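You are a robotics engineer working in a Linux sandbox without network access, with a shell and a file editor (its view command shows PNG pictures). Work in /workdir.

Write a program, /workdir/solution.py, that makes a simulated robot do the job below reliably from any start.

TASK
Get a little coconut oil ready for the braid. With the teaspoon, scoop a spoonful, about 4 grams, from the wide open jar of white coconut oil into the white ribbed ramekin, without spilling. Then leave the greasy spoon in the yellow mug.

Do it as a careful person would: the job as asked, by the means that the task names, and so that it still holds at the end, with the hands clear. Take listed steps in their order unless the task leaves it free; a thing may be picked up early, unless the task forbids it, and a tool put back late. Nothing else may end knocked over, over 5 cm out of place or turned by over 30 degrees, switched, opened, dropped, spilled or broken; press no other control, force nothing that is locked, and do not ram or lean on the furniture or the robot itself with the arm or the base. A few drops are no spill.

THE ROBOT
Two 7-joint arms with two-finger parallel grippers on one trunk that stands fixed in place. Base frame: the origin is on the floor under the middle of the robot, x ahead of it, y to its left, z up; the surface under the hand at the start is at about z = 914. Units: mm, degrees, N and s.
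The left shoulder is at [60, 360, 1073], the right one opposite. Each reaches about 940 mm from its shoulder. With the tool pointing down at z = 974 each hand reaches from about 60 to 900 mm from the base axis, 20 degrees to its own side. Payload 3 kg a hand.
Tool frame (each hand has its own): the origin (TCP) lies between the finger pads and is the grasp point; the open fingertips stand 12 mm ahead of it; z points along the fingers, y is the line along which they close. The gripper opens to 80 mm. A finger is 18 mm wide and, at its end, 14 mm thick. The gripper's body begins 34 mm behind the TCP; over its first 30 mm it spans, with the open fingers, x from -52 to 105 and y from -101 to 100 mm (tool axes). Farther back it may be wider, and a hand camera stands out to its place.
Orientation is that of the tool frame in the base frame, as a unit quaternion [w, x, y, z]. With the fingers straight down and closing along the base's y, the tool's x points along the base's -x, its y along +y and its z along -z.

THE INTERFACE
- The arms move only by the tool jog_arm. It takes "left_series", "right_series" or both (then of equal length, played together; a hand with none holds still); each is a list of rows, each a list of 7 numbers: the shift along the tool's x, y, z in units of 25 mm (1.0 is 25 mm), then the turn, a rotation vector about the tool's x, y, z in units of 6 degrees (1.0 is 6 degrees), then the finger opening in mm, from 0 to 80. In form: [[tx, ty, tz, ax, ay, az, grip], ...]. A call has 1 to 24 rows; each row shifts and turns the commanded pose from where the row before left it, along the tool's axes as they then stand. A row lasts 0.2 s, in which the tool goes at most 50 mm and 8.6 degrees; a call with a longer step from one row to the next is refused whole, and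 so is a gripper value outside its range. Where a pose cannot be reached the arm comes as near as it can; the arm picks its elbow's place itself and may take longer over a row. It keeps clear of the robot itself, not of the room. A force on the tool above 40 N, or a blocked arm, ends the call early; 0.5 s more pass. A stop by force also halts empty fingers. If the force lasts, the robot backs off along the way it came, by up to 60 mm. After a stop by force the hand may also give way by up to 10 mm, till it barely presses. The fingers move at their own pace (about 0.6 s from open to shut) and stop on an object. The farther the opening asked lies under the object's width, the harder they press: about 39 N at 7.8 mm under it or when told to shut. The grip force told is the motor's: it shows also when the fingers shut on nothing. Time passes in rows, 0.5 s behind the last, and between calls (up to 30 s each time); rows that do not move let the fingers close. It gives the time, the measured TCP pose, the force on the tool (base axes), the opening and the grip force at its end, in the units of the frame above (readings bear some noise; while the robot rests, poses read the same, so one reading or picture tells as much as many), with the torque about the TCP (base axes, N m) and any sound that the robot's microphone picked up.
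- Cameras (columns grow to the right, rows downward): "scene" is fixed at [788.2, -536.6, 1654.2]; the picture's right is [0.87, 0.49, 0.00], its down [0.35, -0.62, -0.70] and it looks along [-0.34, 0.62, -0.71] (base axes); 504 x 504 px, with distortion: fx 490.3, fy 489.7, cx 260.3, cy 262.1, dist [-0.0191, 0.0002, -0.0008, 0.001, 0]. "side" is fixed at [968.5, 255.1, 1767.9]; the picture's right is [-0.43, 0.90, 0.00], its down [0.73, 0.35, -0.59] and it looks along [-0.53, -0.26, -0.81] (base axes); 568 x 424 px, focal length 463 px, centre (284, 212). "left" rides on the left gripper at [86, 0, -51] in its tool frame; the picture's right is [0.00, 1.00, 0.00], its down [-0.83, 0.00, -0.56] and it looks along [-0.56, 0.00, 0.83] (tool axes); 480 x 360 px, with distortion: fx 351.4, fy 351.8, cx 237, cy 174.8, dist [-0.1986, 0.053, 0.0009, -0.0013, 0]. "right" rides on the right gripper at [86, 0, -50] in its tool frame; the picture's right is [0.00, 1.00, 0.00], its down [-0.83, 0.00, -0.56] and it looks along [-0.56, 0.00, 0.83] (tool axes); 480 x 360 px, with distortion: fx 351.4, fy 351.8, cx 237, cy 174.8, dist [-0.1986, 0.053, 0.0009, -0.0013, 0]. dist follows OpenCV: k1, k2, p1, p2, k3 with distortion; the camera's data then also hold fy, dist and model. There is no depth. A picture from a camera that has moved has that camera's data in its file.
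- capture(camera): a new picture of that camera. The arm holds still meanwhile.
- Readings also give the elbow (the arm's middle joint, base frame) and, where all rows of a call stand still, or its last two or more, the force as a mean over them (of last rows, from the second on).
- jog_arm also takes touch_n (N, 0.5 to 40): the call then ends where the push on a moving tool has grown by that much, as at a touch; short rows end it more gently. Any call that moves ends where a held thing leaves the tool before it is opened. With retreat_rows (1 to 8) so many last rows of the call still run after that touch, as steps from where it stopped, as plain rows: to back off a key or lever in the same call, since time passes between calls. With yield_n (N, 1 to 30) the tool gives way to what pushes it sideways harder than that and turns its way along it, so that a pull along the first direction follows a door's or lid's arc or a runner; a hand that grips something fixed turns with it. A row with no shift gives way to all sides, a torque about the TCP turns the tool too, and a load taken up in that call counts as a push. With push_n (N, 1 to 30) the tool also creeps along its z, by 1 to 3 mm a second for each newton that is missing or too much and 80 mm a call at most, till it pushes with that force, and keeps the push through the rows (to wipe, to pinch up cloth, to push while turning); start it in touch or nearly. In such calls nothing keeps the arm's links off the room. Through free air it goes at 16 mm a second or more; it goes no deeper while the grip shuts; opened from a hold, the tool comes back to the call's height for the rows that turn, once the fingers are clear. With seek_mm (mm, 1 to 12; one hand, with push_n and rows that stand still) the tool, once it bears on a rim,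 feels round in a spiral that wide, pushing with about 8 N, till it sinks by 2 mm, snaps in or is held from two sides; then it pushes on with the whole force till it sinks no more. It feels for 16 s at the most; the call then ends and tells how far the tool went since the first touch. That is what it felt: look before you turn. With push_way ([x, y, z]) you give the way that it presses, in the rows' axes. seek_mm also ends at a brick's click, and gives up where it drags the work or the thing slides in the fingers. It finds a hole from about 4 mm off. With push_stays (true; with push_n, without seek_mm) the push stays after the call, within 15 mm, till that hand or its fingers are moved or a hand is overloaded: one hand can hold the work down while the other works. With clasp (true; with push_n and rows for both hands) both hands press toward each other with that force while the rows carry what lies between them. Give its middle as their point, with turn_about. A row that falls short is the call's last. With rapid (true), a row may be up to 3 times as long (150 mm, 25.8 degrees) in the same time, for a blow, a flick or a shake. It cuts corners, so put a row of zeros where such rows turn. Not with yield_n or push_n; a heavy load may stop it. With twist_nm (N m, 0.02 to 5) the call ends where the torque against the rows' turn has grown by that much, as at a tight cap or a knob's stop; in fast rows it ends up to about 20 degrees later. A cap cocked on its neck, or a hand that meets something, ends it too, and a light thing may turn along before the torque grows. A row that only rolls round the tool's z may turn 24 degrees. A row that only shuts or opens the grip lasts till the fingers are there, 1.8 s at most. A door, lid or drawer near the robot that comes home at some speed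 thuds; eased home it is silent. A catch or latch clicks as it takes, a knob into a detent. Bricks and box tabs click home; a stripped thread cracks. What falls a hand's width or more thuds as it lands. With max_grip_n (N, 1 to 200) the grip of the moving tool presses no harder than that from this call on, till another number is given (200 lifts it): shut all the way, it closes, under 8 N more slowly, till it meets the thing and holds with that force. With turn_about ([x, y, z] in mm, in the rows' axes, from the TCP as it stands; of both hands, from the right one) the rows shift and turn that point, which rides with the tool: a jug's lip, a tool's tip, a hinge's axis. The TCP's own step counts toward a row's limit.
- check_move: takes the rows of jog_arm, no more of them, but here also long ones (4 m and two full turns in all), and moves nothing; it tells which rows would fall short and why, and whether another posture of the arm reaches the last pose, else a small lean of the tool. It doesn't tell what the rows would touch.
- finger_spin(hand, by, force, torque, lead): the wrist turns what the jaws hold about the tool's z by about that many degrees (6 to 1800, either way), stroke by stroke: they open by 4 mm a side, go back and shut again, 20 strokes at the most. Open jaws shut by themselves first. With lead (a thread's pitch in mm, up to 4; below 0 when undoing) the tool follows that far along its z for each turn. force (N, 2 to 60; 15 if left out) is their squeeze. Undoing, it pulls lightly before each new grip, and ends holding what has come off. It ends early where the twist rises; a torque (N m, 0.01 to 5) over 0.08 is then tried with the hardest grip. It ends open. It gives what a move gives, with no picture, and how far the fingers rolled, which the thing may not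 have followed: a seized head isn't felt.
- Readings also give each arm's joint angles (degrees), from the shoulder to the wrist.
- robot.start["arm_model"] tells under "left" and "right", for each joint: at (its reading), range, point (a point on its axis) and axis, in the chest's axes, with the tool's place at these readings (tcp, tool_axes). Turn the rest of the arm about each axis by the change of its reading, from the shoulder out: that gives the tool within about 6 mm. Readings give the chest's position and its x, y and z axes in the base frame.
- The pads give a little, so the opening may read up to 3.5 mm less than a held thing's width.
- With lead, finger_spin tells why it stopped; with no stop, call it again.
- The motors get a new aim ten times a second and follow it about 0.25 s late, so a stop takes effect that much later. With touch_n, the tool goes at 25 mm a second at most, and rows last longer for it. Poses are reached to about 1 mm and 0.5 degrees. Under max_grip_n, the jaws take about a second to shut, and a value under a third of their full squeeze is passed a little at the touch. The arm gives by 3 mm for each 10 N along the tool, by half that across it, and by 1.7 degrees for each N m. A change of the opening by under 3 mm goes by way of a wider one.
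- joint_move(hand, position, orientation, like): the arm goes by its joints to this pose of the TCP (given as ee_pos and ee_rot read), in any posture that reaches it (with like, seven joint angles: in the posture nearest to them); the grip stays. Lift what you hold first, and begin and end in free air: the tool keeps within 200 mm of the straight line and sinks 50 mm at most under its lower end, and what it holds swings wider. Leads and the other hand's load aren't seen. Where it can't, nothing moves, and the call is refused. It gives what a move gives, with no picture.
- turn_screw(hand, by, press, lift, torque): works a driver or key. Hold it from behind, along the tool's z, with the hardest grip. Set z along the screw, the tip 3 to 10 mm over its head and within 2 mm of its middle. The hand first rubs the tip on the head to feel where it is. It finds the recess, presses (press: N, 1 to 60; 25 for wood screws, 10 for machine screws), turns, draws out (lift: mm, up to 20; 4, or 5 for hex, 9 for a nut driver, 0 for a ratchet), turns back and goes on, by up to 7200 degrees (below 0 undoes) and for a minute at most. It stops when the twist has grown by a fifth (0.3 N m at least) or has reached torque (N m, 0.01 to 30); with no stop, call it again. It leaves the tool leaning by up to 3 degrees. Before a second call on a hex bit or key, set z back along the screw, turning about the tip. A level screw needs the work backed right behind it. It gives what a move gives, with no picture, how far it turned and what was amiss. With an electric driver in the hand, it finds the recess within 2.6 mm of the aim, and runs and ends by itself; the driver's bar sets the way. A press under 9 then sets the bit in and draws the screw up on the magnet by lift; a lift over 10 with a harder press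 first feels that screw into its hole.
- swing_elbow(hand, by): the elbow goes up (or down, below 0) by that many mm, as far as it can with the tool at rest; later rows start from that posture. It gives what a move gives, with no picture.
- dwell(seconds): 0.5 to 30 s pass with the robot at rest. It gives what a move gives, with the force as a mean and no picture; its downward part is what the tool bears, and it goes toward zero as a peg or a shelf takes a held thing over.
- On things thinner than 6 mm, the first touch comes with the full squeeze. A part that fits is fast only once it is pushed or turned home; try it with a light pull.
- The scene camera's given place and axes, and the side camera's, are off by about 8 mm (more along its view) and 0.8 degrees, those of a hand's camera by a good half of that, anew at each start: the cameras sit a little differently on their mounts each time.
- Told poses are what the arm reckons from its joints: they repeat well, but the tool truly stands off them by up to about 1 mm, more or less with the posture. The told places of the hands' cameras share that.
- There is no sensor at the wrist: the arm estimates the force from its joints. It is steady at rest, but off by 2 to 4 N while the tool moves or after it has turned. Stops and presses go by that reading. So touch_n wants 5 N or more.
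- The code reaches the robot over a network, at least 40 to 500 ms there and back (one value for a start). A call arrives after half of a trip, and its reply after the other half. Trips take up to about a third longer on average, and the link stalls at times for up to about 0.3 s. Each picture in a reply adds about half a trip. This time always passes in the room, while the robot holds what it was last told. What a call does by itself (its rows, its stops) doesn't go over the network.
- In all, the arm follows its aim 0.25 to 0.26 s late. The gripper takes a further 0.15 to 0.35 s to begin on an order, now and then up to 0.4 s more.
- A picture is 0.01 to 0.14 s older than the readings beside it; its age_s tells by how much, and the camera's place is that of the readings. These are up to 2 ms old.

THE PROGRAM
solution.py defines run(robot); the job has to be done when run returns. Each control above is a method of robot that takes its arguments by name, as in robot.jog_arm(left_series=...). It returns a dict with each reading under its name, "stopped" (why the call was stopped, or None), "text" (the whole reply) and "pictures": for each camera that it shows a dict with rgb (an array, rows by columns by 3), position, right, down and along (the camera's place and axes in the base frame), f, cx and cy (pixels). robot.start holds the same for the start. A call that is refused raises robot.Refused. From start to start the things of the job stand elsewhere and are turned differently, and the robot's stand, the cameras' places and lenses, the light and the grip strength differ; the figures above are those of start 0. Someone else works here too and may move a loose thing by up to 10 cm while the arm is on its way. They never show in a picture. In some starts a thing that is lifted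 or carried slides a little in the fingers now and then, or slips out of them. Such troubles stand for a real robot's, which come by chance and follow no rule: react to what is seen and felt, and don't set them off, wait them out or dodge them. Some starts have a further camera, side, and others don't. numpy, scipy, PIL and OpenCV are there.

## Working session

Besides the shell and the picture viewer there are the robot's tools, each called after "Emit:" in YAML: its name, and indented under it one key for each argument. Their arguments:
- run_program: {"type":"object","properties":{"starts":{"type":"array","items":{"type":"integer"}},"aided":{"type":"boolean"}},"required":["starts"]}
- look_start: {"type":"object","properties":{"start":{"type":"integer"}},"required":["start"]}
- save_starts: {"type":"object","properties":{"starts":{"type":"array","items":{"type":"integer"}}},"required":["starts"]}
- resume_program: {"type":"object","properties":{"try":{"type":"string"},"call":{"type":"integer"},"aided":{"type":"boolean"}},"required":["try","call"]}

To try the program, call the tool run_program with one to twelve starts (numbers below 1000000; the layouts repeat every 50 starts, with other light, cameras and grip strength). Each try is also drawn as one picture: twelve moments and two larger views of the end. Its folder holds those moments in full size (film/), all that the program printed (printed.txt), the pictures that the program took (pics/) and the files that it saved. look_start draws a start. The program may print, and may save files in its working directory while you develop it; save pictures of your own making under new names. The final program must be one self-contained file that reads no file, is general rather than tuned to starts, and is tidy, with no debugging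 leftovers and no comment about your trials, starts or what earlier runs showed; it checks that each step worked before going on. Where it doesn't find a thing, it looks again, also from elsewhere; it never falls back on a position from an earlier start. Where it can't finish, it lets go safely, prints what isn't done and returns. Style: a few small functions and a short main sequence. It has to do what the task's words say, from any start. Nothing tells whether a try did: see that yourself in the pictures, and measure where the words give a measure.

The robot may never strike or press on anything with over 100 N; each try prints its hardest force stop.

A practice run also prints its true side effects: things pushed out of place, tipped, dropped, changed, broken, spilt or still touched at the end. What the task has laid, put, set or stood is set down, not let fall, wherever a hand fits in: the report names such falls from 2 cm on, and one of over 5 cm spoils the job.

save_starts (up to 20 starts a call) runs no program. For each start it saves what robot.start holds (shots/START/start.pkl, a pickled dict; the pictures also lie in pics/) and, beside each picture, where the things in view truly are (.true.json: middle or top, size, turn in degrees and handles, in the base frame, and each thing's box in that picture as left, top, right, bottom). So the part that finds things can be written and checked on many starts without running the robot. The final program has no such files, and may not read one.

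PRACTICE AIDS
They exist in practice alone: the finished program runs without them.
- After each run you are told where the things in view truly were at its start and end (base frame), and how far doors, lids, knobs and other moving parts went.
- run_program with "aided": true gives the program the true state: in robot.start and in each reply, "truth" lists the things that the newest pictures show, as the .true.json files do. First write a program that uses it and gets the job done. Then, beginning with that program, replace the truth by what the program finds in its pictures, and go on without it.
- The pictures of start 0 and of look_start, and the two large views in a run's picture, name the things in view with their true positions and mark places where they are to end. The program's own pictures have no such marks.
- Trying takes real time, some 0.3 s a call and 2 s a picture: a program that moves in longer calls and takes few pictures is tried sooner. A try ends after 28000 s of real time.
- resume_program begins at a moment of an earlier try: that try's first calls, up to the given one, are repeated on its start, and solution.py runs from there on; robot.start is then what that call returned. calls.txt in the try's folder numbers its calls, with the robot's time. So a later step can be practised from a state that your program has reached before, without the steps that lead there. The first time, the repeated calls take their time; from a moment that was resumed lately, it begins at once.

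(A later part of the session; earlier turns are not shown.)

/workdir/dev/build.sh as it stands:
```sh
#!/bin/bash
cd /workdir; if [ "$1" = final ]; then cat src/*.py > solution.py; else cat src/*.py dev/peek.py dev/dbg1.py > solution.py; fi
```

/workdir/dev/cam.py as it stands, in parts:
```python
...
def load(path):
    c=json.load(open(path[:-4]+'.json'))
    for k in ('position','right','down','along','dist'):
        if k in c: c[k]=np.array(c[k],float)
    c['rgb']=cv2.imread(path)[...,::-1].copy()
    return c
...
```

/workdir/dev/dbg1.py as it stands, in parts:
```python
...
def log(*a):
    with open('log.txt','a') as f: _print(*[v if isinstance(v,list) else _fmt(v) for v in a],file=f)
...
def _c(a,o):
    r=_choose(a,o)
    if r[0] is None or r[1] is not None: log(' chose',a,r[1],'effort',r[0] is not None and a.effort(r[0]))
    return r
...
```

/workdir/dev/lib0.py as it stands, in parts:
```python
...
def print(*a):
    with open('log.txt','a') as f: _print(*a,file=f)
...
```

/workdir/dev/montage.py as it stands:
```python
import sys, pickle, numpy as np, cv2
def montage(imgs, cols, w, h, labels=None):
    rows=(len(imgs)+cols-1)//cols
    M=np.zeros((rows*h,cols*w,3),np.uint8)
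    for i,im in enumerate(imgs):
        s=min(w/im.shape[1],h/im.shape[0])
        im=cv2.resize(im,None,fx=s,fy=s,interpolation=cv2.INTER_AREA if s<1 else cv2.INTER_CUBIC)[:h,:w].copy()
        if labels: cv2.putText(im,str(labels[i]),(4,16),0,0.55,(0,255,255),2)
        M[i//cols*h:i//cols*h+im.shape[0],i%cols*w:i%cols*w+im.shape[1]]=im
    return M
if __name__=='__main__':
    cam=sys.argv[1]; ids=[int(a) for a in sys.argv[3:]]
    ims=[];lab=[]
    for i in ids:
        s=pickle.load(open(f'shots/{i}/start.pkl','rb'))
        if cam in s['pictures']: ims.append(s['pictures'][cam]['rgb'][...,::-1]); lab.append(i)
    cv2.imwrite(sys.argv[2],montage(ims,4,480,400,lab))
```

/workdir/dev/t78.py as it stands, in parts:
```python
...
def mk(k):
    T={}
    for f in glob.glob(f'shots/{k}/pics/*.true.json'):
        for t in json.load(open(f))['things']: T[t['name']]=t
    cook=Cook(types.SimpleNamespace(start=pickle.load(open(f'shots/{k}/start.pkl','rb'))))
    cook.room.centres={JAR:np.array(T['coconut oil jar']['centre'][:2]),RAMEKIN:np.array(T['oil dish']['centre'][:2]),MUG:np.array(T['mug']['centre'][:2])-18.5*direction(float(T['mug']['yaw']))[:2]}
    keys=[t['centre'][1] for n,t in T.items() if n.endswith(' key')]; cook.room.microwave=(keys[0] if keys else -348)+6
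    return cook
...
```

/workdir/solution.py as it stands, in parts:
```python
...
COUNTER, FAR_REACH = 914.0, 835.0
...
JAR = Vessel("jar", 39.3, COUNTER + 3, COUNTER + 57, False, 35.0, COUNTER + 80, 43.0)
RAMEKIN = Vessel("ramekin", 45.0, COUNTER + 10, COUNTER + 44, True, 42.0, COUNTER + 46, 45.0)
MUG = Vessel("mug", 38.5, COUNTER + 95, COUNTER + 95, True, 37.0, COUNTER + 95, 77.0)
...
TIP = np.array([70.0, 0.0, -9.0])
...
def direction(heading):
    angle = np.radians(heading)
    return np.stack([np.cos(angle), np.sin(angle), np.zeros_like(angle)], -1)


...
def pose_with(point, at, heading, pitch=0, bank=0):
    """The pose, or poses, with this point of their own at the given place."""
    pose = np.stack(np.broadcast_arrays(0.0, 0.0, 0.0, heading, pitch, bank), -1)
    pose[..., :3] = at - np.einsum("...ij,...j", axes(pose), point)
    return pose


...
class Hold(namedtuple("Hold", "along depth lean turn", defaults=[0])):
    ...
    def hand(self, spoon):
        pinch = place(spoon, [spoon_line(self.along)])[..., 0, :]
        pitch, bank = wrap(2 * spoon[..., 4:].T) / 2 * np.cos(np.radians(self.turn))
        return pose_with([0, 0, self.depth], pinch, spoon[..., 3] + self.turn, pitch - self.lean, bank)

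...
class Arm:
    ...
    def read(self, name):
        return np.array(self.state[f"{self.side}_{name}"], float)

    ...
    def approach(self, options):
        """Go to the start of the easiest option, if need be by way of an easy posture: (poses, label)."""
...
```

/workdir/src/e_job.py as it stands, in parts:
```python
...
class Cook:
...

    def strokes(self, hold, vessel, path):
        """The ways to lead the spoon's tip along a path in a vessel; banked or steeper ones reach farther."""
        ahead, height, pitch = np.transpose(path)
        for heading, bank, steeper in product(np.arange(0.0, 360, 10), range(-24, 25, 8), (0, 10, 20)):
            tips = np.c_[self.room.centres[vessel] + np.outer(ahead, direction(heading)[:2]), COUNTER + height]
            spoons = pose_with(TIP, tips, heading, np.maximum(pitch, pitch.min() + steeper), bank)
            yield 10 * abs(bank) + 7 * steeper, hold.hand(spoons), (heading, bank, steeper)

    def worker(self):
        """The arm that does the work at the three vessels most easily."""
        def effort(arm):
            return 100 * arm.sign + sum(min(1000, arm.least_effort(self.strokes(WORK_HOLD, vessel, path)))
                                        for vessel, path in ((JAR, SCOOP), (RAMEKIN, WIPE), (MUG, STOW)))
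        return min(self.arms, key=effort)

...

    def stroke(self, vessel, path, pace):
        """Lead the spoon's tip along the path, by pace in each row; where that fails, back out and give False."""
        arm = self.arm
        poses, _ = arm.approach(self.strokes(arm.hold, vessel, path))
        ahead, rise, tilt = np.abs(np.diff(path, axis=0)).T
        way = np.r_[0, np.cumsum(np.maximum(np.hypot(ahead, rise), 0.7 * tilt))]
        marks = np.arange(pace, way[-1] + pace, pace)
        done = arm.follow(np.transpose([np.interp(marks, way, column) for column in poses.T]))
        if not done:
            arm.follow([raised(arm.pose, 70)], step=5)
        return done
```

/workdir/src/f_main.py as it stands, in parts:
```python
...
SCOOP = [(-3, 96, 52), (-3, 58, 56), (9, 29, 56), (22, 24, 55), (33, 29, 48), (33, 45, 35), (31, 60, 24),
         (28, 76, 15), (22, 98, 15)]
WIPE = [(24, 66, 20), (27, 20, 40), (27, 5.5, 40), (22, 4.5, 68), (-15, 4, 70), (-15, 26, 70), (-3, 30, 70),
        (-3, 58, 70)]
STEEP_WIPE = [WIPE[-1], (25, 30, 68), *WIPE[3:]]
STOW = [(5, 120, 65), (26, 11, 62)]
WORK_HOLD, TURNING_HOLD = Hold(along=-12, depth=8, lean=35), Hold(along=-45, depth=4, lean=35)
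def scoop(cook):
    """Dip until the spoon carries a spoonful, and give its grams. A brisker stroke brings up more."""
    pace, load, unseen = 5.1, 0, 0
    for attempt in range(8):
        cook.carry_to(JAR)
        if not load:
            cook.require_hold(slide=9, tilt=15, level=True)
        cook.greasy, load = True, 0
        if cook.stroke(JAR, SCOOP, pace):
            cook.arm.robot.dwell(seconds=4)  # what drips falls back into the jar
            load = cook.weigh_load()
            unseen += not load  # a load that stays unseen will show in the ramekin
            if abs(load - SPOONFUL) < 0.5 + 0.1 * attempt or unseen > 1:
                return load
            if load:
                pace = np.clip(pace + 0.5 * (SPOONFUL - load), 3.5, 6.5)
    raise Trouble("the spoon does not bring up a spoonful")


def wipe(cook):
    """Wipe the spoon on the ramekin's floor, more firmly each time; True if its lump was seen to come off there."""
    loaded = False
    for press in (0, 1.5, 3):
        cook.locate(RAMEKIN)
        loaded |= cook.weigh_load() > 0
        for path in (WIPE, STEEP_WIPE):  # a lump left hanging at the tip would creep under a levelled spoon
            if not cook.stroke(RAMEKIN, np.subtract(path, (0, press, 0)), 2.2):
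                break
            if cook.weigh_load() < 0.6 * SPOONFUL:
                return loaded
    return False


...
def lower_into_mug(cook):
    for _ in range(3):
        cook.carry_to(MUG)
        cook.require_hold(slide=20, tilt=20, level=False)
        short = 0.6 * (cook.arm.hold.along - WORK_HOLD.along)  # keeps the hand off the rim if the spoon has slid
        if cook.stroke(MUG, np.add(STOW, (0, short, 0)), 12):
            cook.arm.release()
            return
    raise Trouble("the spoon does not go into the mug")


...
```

```bash
cd /workdir; cp -r src tmp/src_b; python - <<'EOF'
def sub(f,a,b):
    s=open(f).read(); assert s.count(a)==1,(f,a,s.count(a)); open(f,'w').write(s.replace(a,b))
sub('src/e_job.py','''    def strokes(self, hold, vessel, path):
        """The ways to lead the spoon's tip along a path in a vessel; banked or steeper ones reach farther."""
        ahead, height, pitch = np.transpose(path)
        for heading, bank, steeper in product(np.arange(0.0, 360, 10), range(-24, 25, 8), (0, 10, 20)):
            tips = np.c_[self.room.centres[vessel] + np.outer(ahead, direction(heading)[:2]), COUNTER + height]
            spoons = pose_with(TIP, tips, heading, np.maximum(pitch, pitch.min() + steeper), bank)
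            yield 10 * abs(bank) + 7 * steeper, hold.hand(spoons), (heading, bank, steeper)
''','''    def strokes(self, hold, vessel, paths):
        """The ways to lead the spoon's tip along one of the paths, best first; banked or steeper ones reach farther."""
        for rank, path in enumerate(paths):
            ahead, height, pitch = np.transpose(path)
            for heading, bank, steeper in product(np.arange(0.0, 360, 10), range(-24, 25, 8), (0, 10, 20)):
                tips = np.c_[self.room.centres[vessel] + np.outer(ahead, direction(heading)[:2]), COUNTER + height]
                spoons = pose_with(TIP, tips, heading, np.maximum(pitch, pitch.min() + steeper), bank)
                yield 100 * rank + 10 * abs(bank) + 7 * steeper, hold.hand(spoons), path
''')
sub('src/e_job.py','''self.strokes(WORK_HOLD, vessel, path)))
                                        for vessel, path in ((JAR, SCOOP), (RAMEKIN, WIPE), (MUG, STOW)))''','''self.strokes(WORK_HOLD, vessel, paths)))
                                        for vessel, paths in ((JAR, [SCOOP]), (RAMEKIN, WIPES), (MUG, [STOW])))''')
sub('src/e_job.py','''    def stroke(self, vessel, path, pace):
        """Lead the spoon's tip along the path, by pace in each row; where that fails, back out and give False."""
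        arm = self.arm
        poses, _ = arm.approach(self.strokes(arm.hold, vessel, path))
''','''    def stroke(self, vessel, paths, pace):
        """Lead the spoon's tip along one of the paths, by pace in each row; if that fails, back out and give False."""
        arm = self.arm
        poses, path = arm.approach(self.strokes(arm.hold, vessel, paths))
''')
sub('src/f_main.py','''WIPE = [(24, 66, 20), (27, 20, 40), (27, 5.5, 40), (22, 4.5, 68), (-15, 4, 70), (-15, 26, 70), (-3, 30, 70),
        (-3, 58, 70)]
STEEP_WIPE = [WIPE[-1], (25, 30, 68), *WIPE[3:]]
''','''TOUCH_DOWN = [(24, 66, 20), (27, 20, 40), (27, 5.5, 40)]
DRAW_OFF = [(22, 4.5, 68), (-15, 4, 70), (-15, 26, 70), (-3, 30, 70), (-3, 58, 70)]
WIPES = [TOUCH_DOWN + DRAW_OFF, [*TOUCH_DOWN, (10, 4.5, 52), *DRAW_OFF[1:]]]  # tilting up later takes less room
STEEP_WIPE = [DRAW_OFF[-1], (25, 30, 68), *DRAW_OFF]
''')
sub('src/f_main.py','cook.stroke(JAR, SCOOP, pace)','cook.stroke(JAR, [SCOOP], pace)')
sub('src/f_main.py','''        for path in (WIPE, STEEP_WIPE):  # a lump left hanging at the tip would creep under a levelled spoon
            if not cook.stroke(RAMEKIN, np.subtract(path, (0, press, 0)), 2.2):''','''        for paths in (WIPES, [STEEP_WIPE]):  # a lump left hanging at the tip would creep under a levelled spoon
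            if not cook.stroke(RAMEKIN, np.subtract(paths, (0, press, 0)), 2.2):''')
sub('src/f_main.py','cook.stroke(MUG, np.add(STOW, (0, short, 0)), 12)','cook.stroke(MUG, np.add([STOW], (0, short, 0)), 12)')
sub('dev/dbg1.py',"log(' chose',a,r[1],'effort'","log(' chose',a,(np.array(r[1])[min(3,len(r[1])-1)],r[0][0,3:]) if r[0] is not None and np.ndim(r[1])==2 else r[1],'effort'")
EOF
diff -r tmp/src_b src; dev/build.sh; python -m py_compile solution.py; cat src/*.py | awk 'length>120'; cat > dev/t80.py <<'EOF'
import sys; sys.path.insert(0,'dev')
from t78 import *
for k in (47,39,11,30):
    cook=mk(k); w=cook.worker()
    R=sorted(((c+w.effort(p),l[3],p[0,3:].round().tolist()) for c,p,l in cook.strokes(WORK_HOLD,RAMEKIN,WIPES)),key=lambda r:r[0])
    print(k,w.side,R[:2])
EOF
python dev/t80.py
```

```text
diff -r tmp/src_b/e_job.py src/e_job.py
86,92c86,93
<     def strokes(self, hold, vessel, path):
<         """The ways to lead the spoon's tip along a path in a vessel; banked or steeper ones reach farther."""
<         ahead, height, pitch = np.transpose(path)
<         for heading, bank, steeper in product(np.arange(0.0, 360, 10), range(-24, 25, 8), (0, 10, 20)):
<             tips = np.c_[self.room.centres[vessel] + np.outer(ahead, direction(heading)[:2]), COUNTER + height]
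<             spoons = pose_with(TIP, tips, heading, np.maximum(pitch, pitch.min() + steeper), bank)
<             yield 10 * abs(bank) + 7 * steeper, hold.hand(spoons), (heading, bank, steeper)
---
>     def strokes(self, hold, vessel, paths):
>         """The ways to lead the spoon's tip along one of the paths, best first; banked or steeper ones reach farther."""
>         for rank, path in enumerate(paths):
>             ahead, height, pitch = np.transpose(path)
>             for heading, bank, steeper in product(np.arange(0.0, 360, 10), range(-24, 25, 8), (0, 10, 20)):
>                 tips = np.c_[self.room.centres[vessel] + np.outer(ahead, direction(heading)[:2]), COUNTER + height]
>                 spoons = pose_with(TIP, tips, heading, np.maximum(pitch, pitch.min() + steeper), bank)
>                 yield 100 * rank + 10 * abs(bank) + 7 * steeper, hold.hand(spoons), path
97,98c98,99
<             return 100 * arm.sign + sum(min(1000, arm.least_effort(self.strokes(WORK_HOLD, vessel, path)))
<                                         for vessel, path in ((JAR, SCOOP), (RAMEKIN, WIPE), (MUG, STOW)))
---
>             return 100 * arm.sign + sum(min(1000, arm.least_effort(self.strokes(WORK_HOLD, vessel, paths)))
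>                                         for vessel, paths in ((JAR, [SCOOP]), (RAMEKIN, WIPES), (MUG, [STOW])))
286,287c287,288
<     def stroke(self, vessel, path, pace):
<         """Lead the spoon's tip along the path, by pace in each row; where that fails, back out and give False."""
---
>     def stroke(self, vessel, paths, pace):
>         """Lead the spoon's tip along one of the paths, by pace in each row; if that fails, back out and give False."""
289c290
<         poses, _ = arm.approach(self.strokes(arm.hold, vessel, path))
---
>         poses, path = arm.approach(self.strokes(arm.hold, vessel, paths))
diff -r tmp/src_b/f_main.py src/f_main.py
6,8c6,9
< WIPE = [(24, 66, 20), (27, 20, 40), (27, 5.5, 40), (22, 4.5, 68), (-15, 4, 70), (-15, 26, 70), (-3, 30, 70),
<         (-3, 58, 70)]
< STEEP_WIPE = [WIPE[-1], (25, 30, 68), *WIPE[3:]]
---
> TOUCH_DOWN = [(24, 66, 20), (27, 20, 40), (27, 5.5, 40)]
> DRAW_OFF = [(22, 4.5, 68), (-15, 4, 70), (-15, 26, 70), (-3, 30, 70), (-3, 58, 70)]
> WIPES = [TOUCH_DOWN + DRAW_OFF, [*TOUCH_DOWN, (10, 4.5, 52), *DRAW_OFF[1:]]]  # tilting up later takes less room
> STEEP_WIPE = [DRAW_OFF[-1], (25, 30, 68), *DRAW_OFF]
21c22
<         if cook.stroke(JAR, SCOOP, pace):
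---
>         if cook.stroke(JAR, [SCOOP], pace):
38,39c39,40
<         for path in (WIPE, STEEP_WIPE):  # a lump left hanging at the tip would creep under a levelled spoon
<             if not cook.stroke(RAMEKIN, np.subtract(path, (0, press, 0)), 2.2):
---
>         for paths in (WIPES, [STEEP_WIPE]):  # a lump left hanging at the tip would creep under a levelled spoon
>             if not cook.stroke(RAMEKIN, np.subtract(paths, (0, press, 0)), 2.2):
67c68
<         if cook.stroke(MUG, np.add(STOW, (0, short, 0)), 12):
---
>         if cook.stroke(MUG, np.add([STOW], (0, short, 0)), 12):
47 right [(np.float64(370.09101918316554), (10, 4.5, 52), [280.0, -15.0, 16.0]), (np.float64(380.3407572872148), (10, 4.5, 52), [290.0, -15.0, 16.0])]
39 right [(np.float64(347.6753155588342), (10, 4.5, 52), [290.0, -15.0, 16.0]), (np.float64(399.8525304705556), (10, 4.5, 52), [290.0, -5.0, 16.0])]
11 right [(np.float64(322.78939262814686), (22, 4.5, 68), [290.0, -15.0, 16.0]), (np.float64(329.87025872592454), (22, 4.5, 68), [300.0, -15.0, 16.0])]
30 right [(np.float64(320.16286154343373), (22, 4.5, 68), [130.0, 5.0, 0.0]), (np.float64(329.2438362121152), (22, 4.5, 68), [140.0, 5.0, 0.0])]
```

Emit:
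run_program:
  starts: [361297,774589,208461,659330]

```text
start 361297: the program ran to its end; ended at 267 s after 151 calls; force stops 0; side effects: none; picture: runs/082_start361297/film.png
truly, at the start (base frame, mm): teaspoon middle [647.0, 268.0, 921.0], turned 162.0 degrees; coconut oil jar middle [624.0, -48.0, 954.0], turned -12.0 degrees; oil dish middle [838.0, -81.0, 937.0], turned 47.0 degrees; mug middle [735.0, -239.0, 961.0], turned -69.0 degrees; pizza key middle [553.0, -448.0, 1092.0], slid to -0.0 (shut 0.0, open 2.0); potato key middle [574.0, -448.0, 1092.0], slid to -0.0 (shut 0.0, open 2.0); veg key middle [553.0, -448.0, 1078.0], slid to -0.0 (shut 0.0, open 2.0); popcorn key middle [595.0, -448.0, 1092.0], slid to -0.0 (shut 0.0, open 2.0); plate key middle [574.0, -448.0, 1078.0], slid to -0.0 (shut 0.0, open 2.0); drink key middle [595.0, -448.0, 1078.0], slid to -0.0 (shut 0.0, open 2.0); melt key middle [553.0, -448.0, 1064.0], slid to -0.0 (shut 0.0, open 2.0); soften key middle [574.0, -448.0, 1064.0], slid to -0.0 (shut 0.0, open 2.0); reheat key middle [595.0, -448.0, 1064.0], slid to -0.0 (shut 0.0, open 2.0); one minute key middle [553.0, -448.0, 1050.0], slid to -0.0 (shut 0.0, open 2.0); thirty second key middle [574.0, -448.0, 1050.0], slid to -0.0 (shut 0.0, open 2.0); ten second key middle [595.0, -448.0, 1050.0], slid to -0.0 (shut 0.0, open 2.0)
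truly, at the end (base frame, mm): teaspoon middle [724.0, -211.0, 980.0], turned -68.0 degrees; coconut oil jar middle [624.0, -48.0, 954.0], turned -12.0 degrees; oil dish middle [838.0, -81.0, 937.0], turned 47.0 degrees; mug middle [735.0, -239.0, 961.0], turned -69.0 degrees; pizza key middle [553.0, -448.0, 1092.0], slid to -0.0 (shut 0.0, open 2.0); veg key middle [553.0, -448.0, 1078.0], slid to -0.0 (shut 0.0, open 2.0); potato key middle [574.0, -448.0, 1092.0], slid to -0.0 (shut 0.0, open 2.0); melt key middle [553.0, -448.0, 1064.0], slid to -0.0 (shut 0.0, open 2.0); plate key middle [574.0, -448.0, 1078.0], slid to -0.0 (shut 0.0, open 2.0); one minute key middle [553.0, -448.0, 1050.0], slid to -0.0 (shut 0.0, open 2.0); popcorn key middle [595.0, -448.0, 1092.0], slid to -0.0 (shut 0.0, open 2.0); soften key middle [574.0, -448.0, 1064.0], slid to -0.0 (shut 0.0, open 2.0); drink key middle [595.0, -448.0, 1078.0], slid to -0.0 (shut 0.0, open 2.0); thirty second key middle [574.0, -448.0, 1050.0], slid to -0.0 (shut 0.0, open 2.0); reheat key middle [595.0, -448.0, 1064.0], slid to -0.0 (shut 0.0, open 2.0); ten second key middle [595.0, -448.0, 1050.0], slid to -0.0 (shut 0.0, open 2.0)
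truly, parts that move: pizza key slides from 0 (shut) to 2 (open) mm: -0 at the start, -0 to -0 on the way, -0 at the end; potato key slides from 0 (shut) to 2 (open) mm: -0 at the start, -0 to -0 on the way, -0 at the end; veg key slides from 0 (shut) to 2 (open) mm: -0 at the start, -0 to -0 on the way, -0 at the end; popcorn key slides from 0 (shut) to 2 (open) mm: -0 at the start, -0 to -0 on the way, -0 at the end; plate key slides from 0 (shut) to 2 (open) mm: -0 at the start, -0 to -0 on the way, -0 at the end; drink key slides from 0 (shut) to 2 (open) mm: -0 at the start, -0 to -0 on the way, -0 at the end; melt key slides from 0 (shut) to 2 (open) mm: -0 at the start, -0 to -0 on the way, -0 at the end; soften key slides from 0 (shut) to 2 (open) mm: -0 at the start, -0 to -0 on the way, -0 at the end
The spoon carries about 4.2 g of oil.
Done: a spoonful of oil in the ramekin.
Done: the spoon in the mug.

start 774589: the program ran to its end; ended at 278 s after 112 calls; force stops 0; side effects: none; picture: runs/082_start774589/film.png
truly, at the start (base frame, mm): teaspoon middle [701.0, 442.0, 921.0], turned 110.0 degrees; coconut oil jar middle [491.0, 17.0, 954.0], turned 14.0 degrees; oil dish middle [832.0, -31.0, 937.0], turned 47.0 degrees; mug middle [747.0, -178.0, 961.0], turned 56.0 degrees; pizza key middle [553.0, -398.0, 1092.0], slid to -0.0 (shut 0.0, open 2.0); potato key middle [574.0, -398.0, 1092.0], slid to -0.0 (shut 0.0, open 2.0); popcorn key middle [595.0, -398.0, 1092.0], slid to -0.0 (shut 0.0, open 2.0); veg key middle [553.0, -398.0, 1078.0], slid to -0.0 (shut 0.0, open 2.0); plate key middle [574.0, -398.0, 1078.0], slid to -0.0 (shut 0.0, open 2.0); drink key middle [595.0, -398.0, 1078.0], slid to -0.0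 (shut 0.0, open 2.0); melt key middle [552.0, -398.0, 1064.0], slid to -0.0 (shut 0.0, open 2.0); soften key middle [574.0, -398.0, 1064.0], slid to -0.0 (shut 0.0, open 2.0); reheat key middle [595.0, -398.0, 1064.0], slid to -0.0 (shut 0.0, open 2.0); one minute key middle [552.0, -398.0, 1050.0], slid to -0.0 (shut 0.0, open 2.0); thirty second key middle [574.0, -398.0, 1050.0], slid to -0.0 (shut 0.0, open 2.0); ten second key middle [595.0, -398.0, 1050.0], slid to -0.0 (shut 0.0, open 2.0)
truly, at the end (base frame, mm): teaspoon middle [745.0, -201.0, 980.0], turned 139.0 degrees; coconut oil jar middle [491.0, 17.0, 954.0], turned 14.0 degrees; oil dish middle [832.0, -31.0, 937.0], turned 47.0 degrees; mug middle [747.0, -178.0, 961.0], turned 56.0 degrees; door release button middle [573.0, -396.0, 956.0], slid to -0.0 (shut 0.0, open 5.0)
truly, parts that move: pizza key slides from 0 (shut) to 2 (open) mm: -0 at the start, -0 to -0 on the way, -0 at the end; potato key slides from 0 (shut) to 2 (open) mm: -0 at the start, -0 to -0 on the way, -0 at the end; popcorn key slides from 0 (shut) to 2 (open) mm: -0 at the start, -0 to -0 on the way, -0 at the end; veg key slides from 0 (shut) to 2 (open) mm: -0 at the start, -0 to -0 on the way, -0 at the end; plate key slides from 0 (shut) to 2 (open) mm: -0 at the start, -0 to -0 on the way, -0 at the end; drink key slides from 0 (shut) to 2 (open) mm: -0 at the start, -0 to -0 on the way, -0 at the end; melt key slides from 0 (shut) to 2 (open) mm: -0 at the start, -0 to -0 on the way, -0 at the end; soften key slides from 0 (shut) to 2 (open) mm: -0 at the start, -0 to -0 on the way, -0 at the end
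The spoon carries about 4.2 g of oil.
Done: a spoonful of oil in the ramekin.
Done: the spoon in the mug.

start 208461: the program ran to its end; ended at 234 s after 92 calls; force stops 0; side effects: none; picture: runs/082_start208461/film.png
truly, at the start (base frame, mm): teaspoon middle [665.0, 192.0, 921.0], turned 114.0 degrees; coconut oil jar middle [614.0, -159.0, 954.0], turned 120.0 degrees; oil dish middle [820.0, -18.0, 937.0], turned 76.0 degrees; mug middle [756.0, -227.0, 961.0], turned 44.0 degrees; potato key middle [574.0, -348.0, 1092.0], slid to -0.0 (shut 0.0, open 2.0); popcorn key middle [595.0, -348.0, 1092.0], slid to -0.0 (shut 0.0, open 2.0); pizza key middle [553.0, -348.0, 1092.0], slid to -0.0 (shut 0.0, open 2.0); plate key middle [574.0, -348.0, 1078.0], slid to -0.0 (shut 0.0, open 2.0); drink key middle [595.0, -348.0, 1078.0], slid to -0.0 (shut 0.0, open 2.0); veg key middle [553.0, -348.0, 1078.0], slid to -0.0 (shut 0.0, open 2.0); soften key middle [574.0, -348.0, 1064.0], slid to -0.0 (shut 0.0, open 2.0); reheat key middle [595.0, -348.0, 1064.0], slid to -0.0 (shut 0.0, open 2.0); melt key middle [553.0, -348.0, 1064.0], slid to -0.0 (shut 0.0, open 2.0); thirty second key middle [574.0, -348.0, 1050.0], slid to -0.0 (shut 0.0, open 2.0); ten second key middle [595.0, -348.0, 1050.0], slid to -0.0 (shut 0.0, open 2.0); one minute key middle [553.0, -348.0, 1050.0], slid to -0.0 (shut 0.0, open 2.0)
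truly, at the end (base frame, mm): teaspoon middle [753.0, -253.0, 982.0], turned 129.0 degrees; coconut oil jar middle [614.0, -159.0, 954.0], turned 120.0 degrees; oil dish middle [820.0, -18.0, 937.0], turned 76.0 degrees; mug middle [756.0, -227.0, 961.0], turned 44.0 degrees; pizza key middle [553.0, -348.0, 1092.0], slid to -0.0 (shut 0.0, open 2.0); veg key middle [553.0, -348.0, 1078.0], slid to -0.0 (shut 0.0, open 2.0); potato key middle [574.0, -348.0, 1092.0], slid to -0.0 (shut 0.0, open 2.0); melt key middle [553.0, -348.0, 1064.0], slid to -0.0 (shut 0.0, open 2.0); plate key middle [574.0, -348.0, 1078.0], slid to -0.0 (shut 0.0, open 2.0); one minute key middle [553.0, -348.0, 1050.0], slid to -0.0 (shut 0.0, open 2.0); popcorn key middle [595.0, -348.0, 1092.0], slid to -0.0 (shut 0.0, open 2.0); soften key middle [574.0, -348.0, 1064.0], slid to -0.0 (shut 0.0, open 2.0); drink key middle [595.0, -348.0, 1078.0], slid to -0.0 (shut 0.0, open 2.0); thirty second key middle [574.0, -348.0, 1050.0], slid to -0.0 (shut 0.0, open 2.0); reheat key middle [595.0, -348.0, 1064.0], slid to -0.0 (shut 0.0, open 2.0); harbour picture middle [463.0, -737.0, 1355.0], turned 180.0 degrees
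truly, parts that move: potato key slides from 0 (shut) to 2 (open) mm: -0 at the start, -0 to -0 on the way, -0 at the end; popcorn key slides from 0 (shut) to 2 (open) mm: -0 at the start, -0 to -0 on the way, -0 at the end; pizza key slides from 0 (shut) to 2 (open) mm: -0 at the start, -0 to -0 on the way, -0 at the end; plate key slides from 0 (shut) to 2 (open) mm: -0 at the start, -0 to -0 on the way, -0 at the end; drink key slides from 0 (shut) to 2 (open) mm: -0 at the start, -0 to -0 on the way, -0 at the end; veg key slides from 0 (shut) to 2 (open) mm: -0 at the start, -0 to -0 on the way, -0 at the end; soften key slides from 0 (shut) to 2 (open) mm: -0 at the start, -0 to -0 on the way, -0 at the end; reheat key slides from 0 (shut) to 2 (open) mm: -0 at the start, -0 to -0 on the way, -0 at the end
The spoon carries about 4.1 g of oil.
Done: a spoonful of oil in the ramekin.
Done: the spoon in the mug.

start 659330: the program ran to its end; ended at 224 s after 110 calls; force stops 0; side effects: none; picture: runs/082_start659330/film.png
truly, at the start (base frame, mm): teaspoon middle [598.0, 304.0, 921.0], turned -128.0 degrees; coconut oil jar middle [635.0, -104.0, 954.0], turned -86.0 degrees; oil dish middle [826.0, -283.0, 937.0], turned -70.0 degrees; mug middle [666.0, -356.0, 961.0], turned -124.0 degrees; pizza key middle [553.0, -448.0, 1092.0], slid to -0.0 (shut 0.0, open 2.0); potato key middle [574.0, -448.0, 1092.0], slid to -0.0 (shut 0.0, open 2.0); veg key middle [553.0, -448.0, 1078.0], slid to -0.0 (shut 0.0, open 2.0); popcorn key middle [595.0, -448.0, 1092.0], slid to -0.0 (shut 0.0, open 2.0); plate key middle [574.0, -448.0, 1078.0], slid to -0.0 (shut 0.0, open 2.0); melt key middle [552.0, -448.0, 1064.0], slid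 to -0.0 (shut 0.0, open 2.0); drink key middle [595.0, -448.0, 1078.0], slid to -0.0 (shut 0.0, open 2.0); soften key middle [574.0, -448.0, 1064.0], slid to -0.0 (shut 0.0, open 2.0); one minute key middle [552.0, -448.0, 1050.0], slid to -0.0 (shut 0.0, open 2.0); reheat key middle [595.0, -448.0, 1064.0], slid to -0.0 (shut 0.0, open 2.0); thirty second key middle [574.0, -448.0, 1050.0], slid to -0.0 (shut 0.0, open 2.0); three key middle [552.0, -448.0, 1030.0], slid to -0.0 (shut 0.0, open 2.0)
truly, at the end (base frame, mm): teaspoon middle [681.0, -354.0, 981.0], turned 109.0 degrees; coconut oil jar middle [635.0, -104.0, 954.0], turned -86.0 degrees; oil dish middle [826.0, -283.0, 937.0], turned -70.0 degrees; mug middle [666.0, -356.0, 961.0], turned -124.0 degrees; pizza key middle [553.0, -448.0, 1092.0], slid to -0.0 (shut 0.0, open 2.0); veg key middle [553.0, -448.0, 1078.0], slid to -0.0 (shut 0.0, open 2.0); potato key middle [574.0, -448.0, 1092.0], slid to -0.0 (shut 0.0, open 2.0); melt key middle [552.0, -448.0, 1064.0], slid to -0.0 (shut 0.0, open 2.0); plate key middle [574.0, -448.0, 1078.0], slid to -0.0 (shut 0.0, open 2.0); one minute key middle [552.0, -448.0, 1050.0], slid to -0.0 (shut 0.0, open 2.0); popcorn key middle [595.0, -448.0, 1092.0], slid to -0.0 (shut 0.0, open 2.0); soften key middle [574.0, -448.0, 1064.0], slid to -0.0 (shut 0.0, open 2.0); drink key middle [595.0, -448.0, 1078.0], slid to -0.0 (shut 0.0, open 2.0); thirty second key middle [574.0, -448.0, 1050.0], slid to -0.0 (shut 0.0, open 2.0); reheat key middle [595.0, -448.0, 1064.0], slid to -0.0 (shut 0.0, open 2.0); ten second key middle [595.0, -448.0, 1050.0], slid to -0.0 (shut 0.0, open 2.0)
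truly, parts that move: pizza key slides from 0 (shut) to 2 (open) mm: -0 at the start, -0 to -0 on the way, -0 at the end; potato key slides from 0 (shut) to 2 (open) mm: -0 at the start, -0 to -0 on the way, -0 at the end; veg key slides from 0 (shut) to 2 (open) mm: -0 at the start, -0 to -0 on the way, -0 at the end; popcorn key slides from 0 (shut) to 2 (open) mm: -0 at the start, -0 to -0 on the way, -0 at the end; plate key slides from 0 (shut) to 2 (open) mm: -0 at the start, -0 to -0 on the way, -0 at the end; melt key slides from 0 (shut) to 2 (open) mm: -0 at the start, -0 to -0 on the way, -0 at the end; drink key slides from 0 (shut) to 2 (open) mm: -0 at the start, -0 to -0 on the way, -0 at the end; soften key slides from 0 (shut) to 2 (open) mm: -0 at the start, -0 to -0 on the way, -0 at the end
The spoon carries about 4.3 g of oil.
Done: a spoonful of oil in the ramekin.
Done: the spoon in the mug.
```

```bash
cd /workdir; for d in runs/082_*; do echo == $d; sed -n '/^> wipe/,/^> stow/p' $d/log.txt | grep -E "chose|lump|STOP|check |^>" | cut -c1-150; grep -c "left the tool" $d/log.txt; grep -E "SOUND" $d/log.txt | cut -c1-120; done; python dev/ez.py 082; cat dev/ez.py
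```

```text
== runs/082_start208461
> wipe call 52
> locate ramekin call 52
> check_hold call 56
 lump 12.24 ([-2.5, -0.4, 12.9, 11.6], 0.64)
 chose right ([22.0, 4.5, 68.0], [300.0, -16.2, 16.0]) effort 164.98
> check_hold call 67
 lump 0.0 ([-6.1, 6.2, 8.0, 6.9], 0.24)
> stow_spoon call 68
0
== runs/082_start361297
> wipe call 113
> locate ramekin call 113
> check_hold call 117
 lump 11.7 ([-0.2, 0.1, 12.9, 10.6], 0.5)
 chose right ([10.0, 4.5, 52.0], [280.0, -21.8, 16.0]) effort 104.26
> check_hold call 126
 lump 0.0 ([-4.2, 3.7, 14.4, 11.7], 0.27)
> stow_spoon call 127
1
== runs/082_start659330
> wipe call 71
> locate ramekin call 71
> check_hold call 74
 lump 13.4 ([-3.4, 0.3, 15.4, 11.6], 0.57)
 chose right ([22.0, 4.5, 68.0], [130.0, 3.6, 0.0]) effort 194.9
> check_hold call 83
 lump 0.0 ([-3.1, 0.1, 13.9, 12.2], 0.14)
> stow_spoon call 84
0
== runs/082_start774589
> wipe call 77
> locate ramekin call 77
> check_hold call 81
 lump 12.64 ([-2.5, 0.1, 14.5, 11.0], 0.59)
 chose right ([10.0, 4.5, 52.0], [290.0, -15.8, 16.0]) effort 83.64
> check_hold call 90
 lump 0.0 ([-10.1, 3.7, 10.8, 11.4], 0.27)
> stow_spoon call 91
0
"""the ramekin at the end: scene view enlarged, and the program's last hand picture that shows its floor"""
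import sys,glob,cv2,json,os,numpy as np
sys.path.insert(0,'dev')
from montage import montage
def dish(k):
    for f in glob.glob(f'shots/{k%50}/pics/*.true.json'):
        for t in json.load(open(f))['things']:
            if t['name']=='oil dish': return np.array(t['centre'])
def px(c,p):
    d=p-c['position']; z=d@c['along']; return np.array([c['cx']+c['f']*(d@c['right'])/z,c['cy']+c['f']*(d@c['down'])/z]),z
ims=[];lab=[]
for d in sorted(sum((glob.glob(f'runs/{a}*') for a in sys.argv[1:]),[])):
    k=int(d.split('start')[1]); c=json.load(open(d+'/pics/000_scene.json')); h,w=cv2.imread(d+'/pics/000_scene.png').shape[:2]
    im=cv2.imread(sorted(glob.glob(d+'/film/11_*.png'))[-1]); s=min(im.shape[0]/h,im.shape[1]/w)
    u,z=px(c,dish(k)); u=(u-[w/2,h/2])*s+[im.shape[1]/2,im.shape[0]/2]; r=int(62*c['f']*s/z)
    ims.append(cv2.resize(cv2.getRectSubPix(im,(2*r,2*r),tuple(map(float,u))),(220,220),interpolation=cv2.INTER_CUBIC)); lab.append(str(k))
cv2.imwrite('tmp/m.png',montage(ims,5,220,220,lab))
```

View /workdir/tmp/m.png

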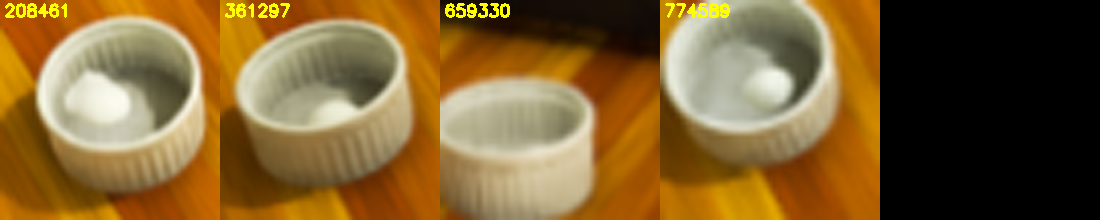

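```bash
cd /workdir; cat dev/aw.py; cat dev/ends.py; cat dev/pu.py; python - <<'EOF'
import pickle,glob,cv2,sys,numpy as np
sys.path.insert(0,'dev')
from montage import montage
ims=[];lab=[]
for d in sorted(glob.glob('runs/082_*')):
    D=pickle.load(open(d+'/data.pkl','rb'))
    i=[j for j,e in enumerate(D) if e['tag']=='locate_mug'][0]
    for e in D[i-2:i]+D[-1:]:
        ims.append(np.ascontiguousarray(np.array(e['pic']['rgb'])[...,::-1])); lab.append(d[-6:]+' '+e['tag'])
cv2.imwrite('tmp/m.png',montage(ims,3,400,300,lab))
EOF
```

```text
"""the picture right after each wipe"""
import glob,sys,cv2,numpy as np
sys.path.insert(0,'dev')
from montage import montage
ims=[];lab=[]
for d in sorted(sum((glob.glob(f'runs/{a}*') for a in sys.argv[1:]),[])):
    L=[l.split() for l in open(d+'/calls.txt')]
    t=[float(l[1]) for l in L]; k=[l[3] for l in L]
    pics=[p for p in sorted(glob.glob(d+'/pics/*.png')) if '/000_' not in p]
    i=1
    while i<len(L)-4:
        if all(k[i+j]=='jog_arm' and t[i+j]-t[i+j-1]>4.2 for j in range(4)) and k[i+4]=='capture':
            n=k[:i+4].count('capture')
            if n<len(pics): ims.append(cv2.imread(pics[n])[0:230,130:340]); lab.append(d[5:8]+d.split('start')[1])
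            i+=4
        i+=1
cv2.imwrite('tmp/m.png',montage(ims,9,170,186,lab))
import sys,glob,cv2
sys.path.insert(0,'dev')
from montage import montage
ds=sorted(sum((glob.glob(f'runs/{a}*') for a in sys.argv[1:]),[]))
ims=[cv2.imread(sorted(glob.glob(d+'/film/11_*.png'))[-1]) for d in ds]
print(ims[0].shape)
ims=[im[:,(im.shape[1]-im.shape[0])//2:][:,:im.shape[0]][im.shape[0]//4:] for im in ims]
cv2.imwrite('tmp/e.png',montage(ims,4,500,375,[d[5:] for d in ds]))
import sys,glob,cv2,os,numpy as np
sys.path.insert(0,'dev')
from montage import montage
ims=[];lab=[]; N=int(sys.argv[1])
for a in sys.argv[2:]:
    d='runs/'+a.replace('_','_start'); F=[f for f in sorted(glob.glob(d+'/pics/*.png')) if not os.path.basename(f).startswith('000')]
    C=[l.split()[0] for l in open(d+'/calls.txt') if 'capture' in l]
    for f,c in list(zip(F,C))[6:6+N]: ims.append(cv2.imread(f)); lab.append(f'{a[4:]} c{c} {os.path.basename(f)[4]}')
cv2.imwrite('tmp/m.png',montage(ims,N,165,124,lab))
```

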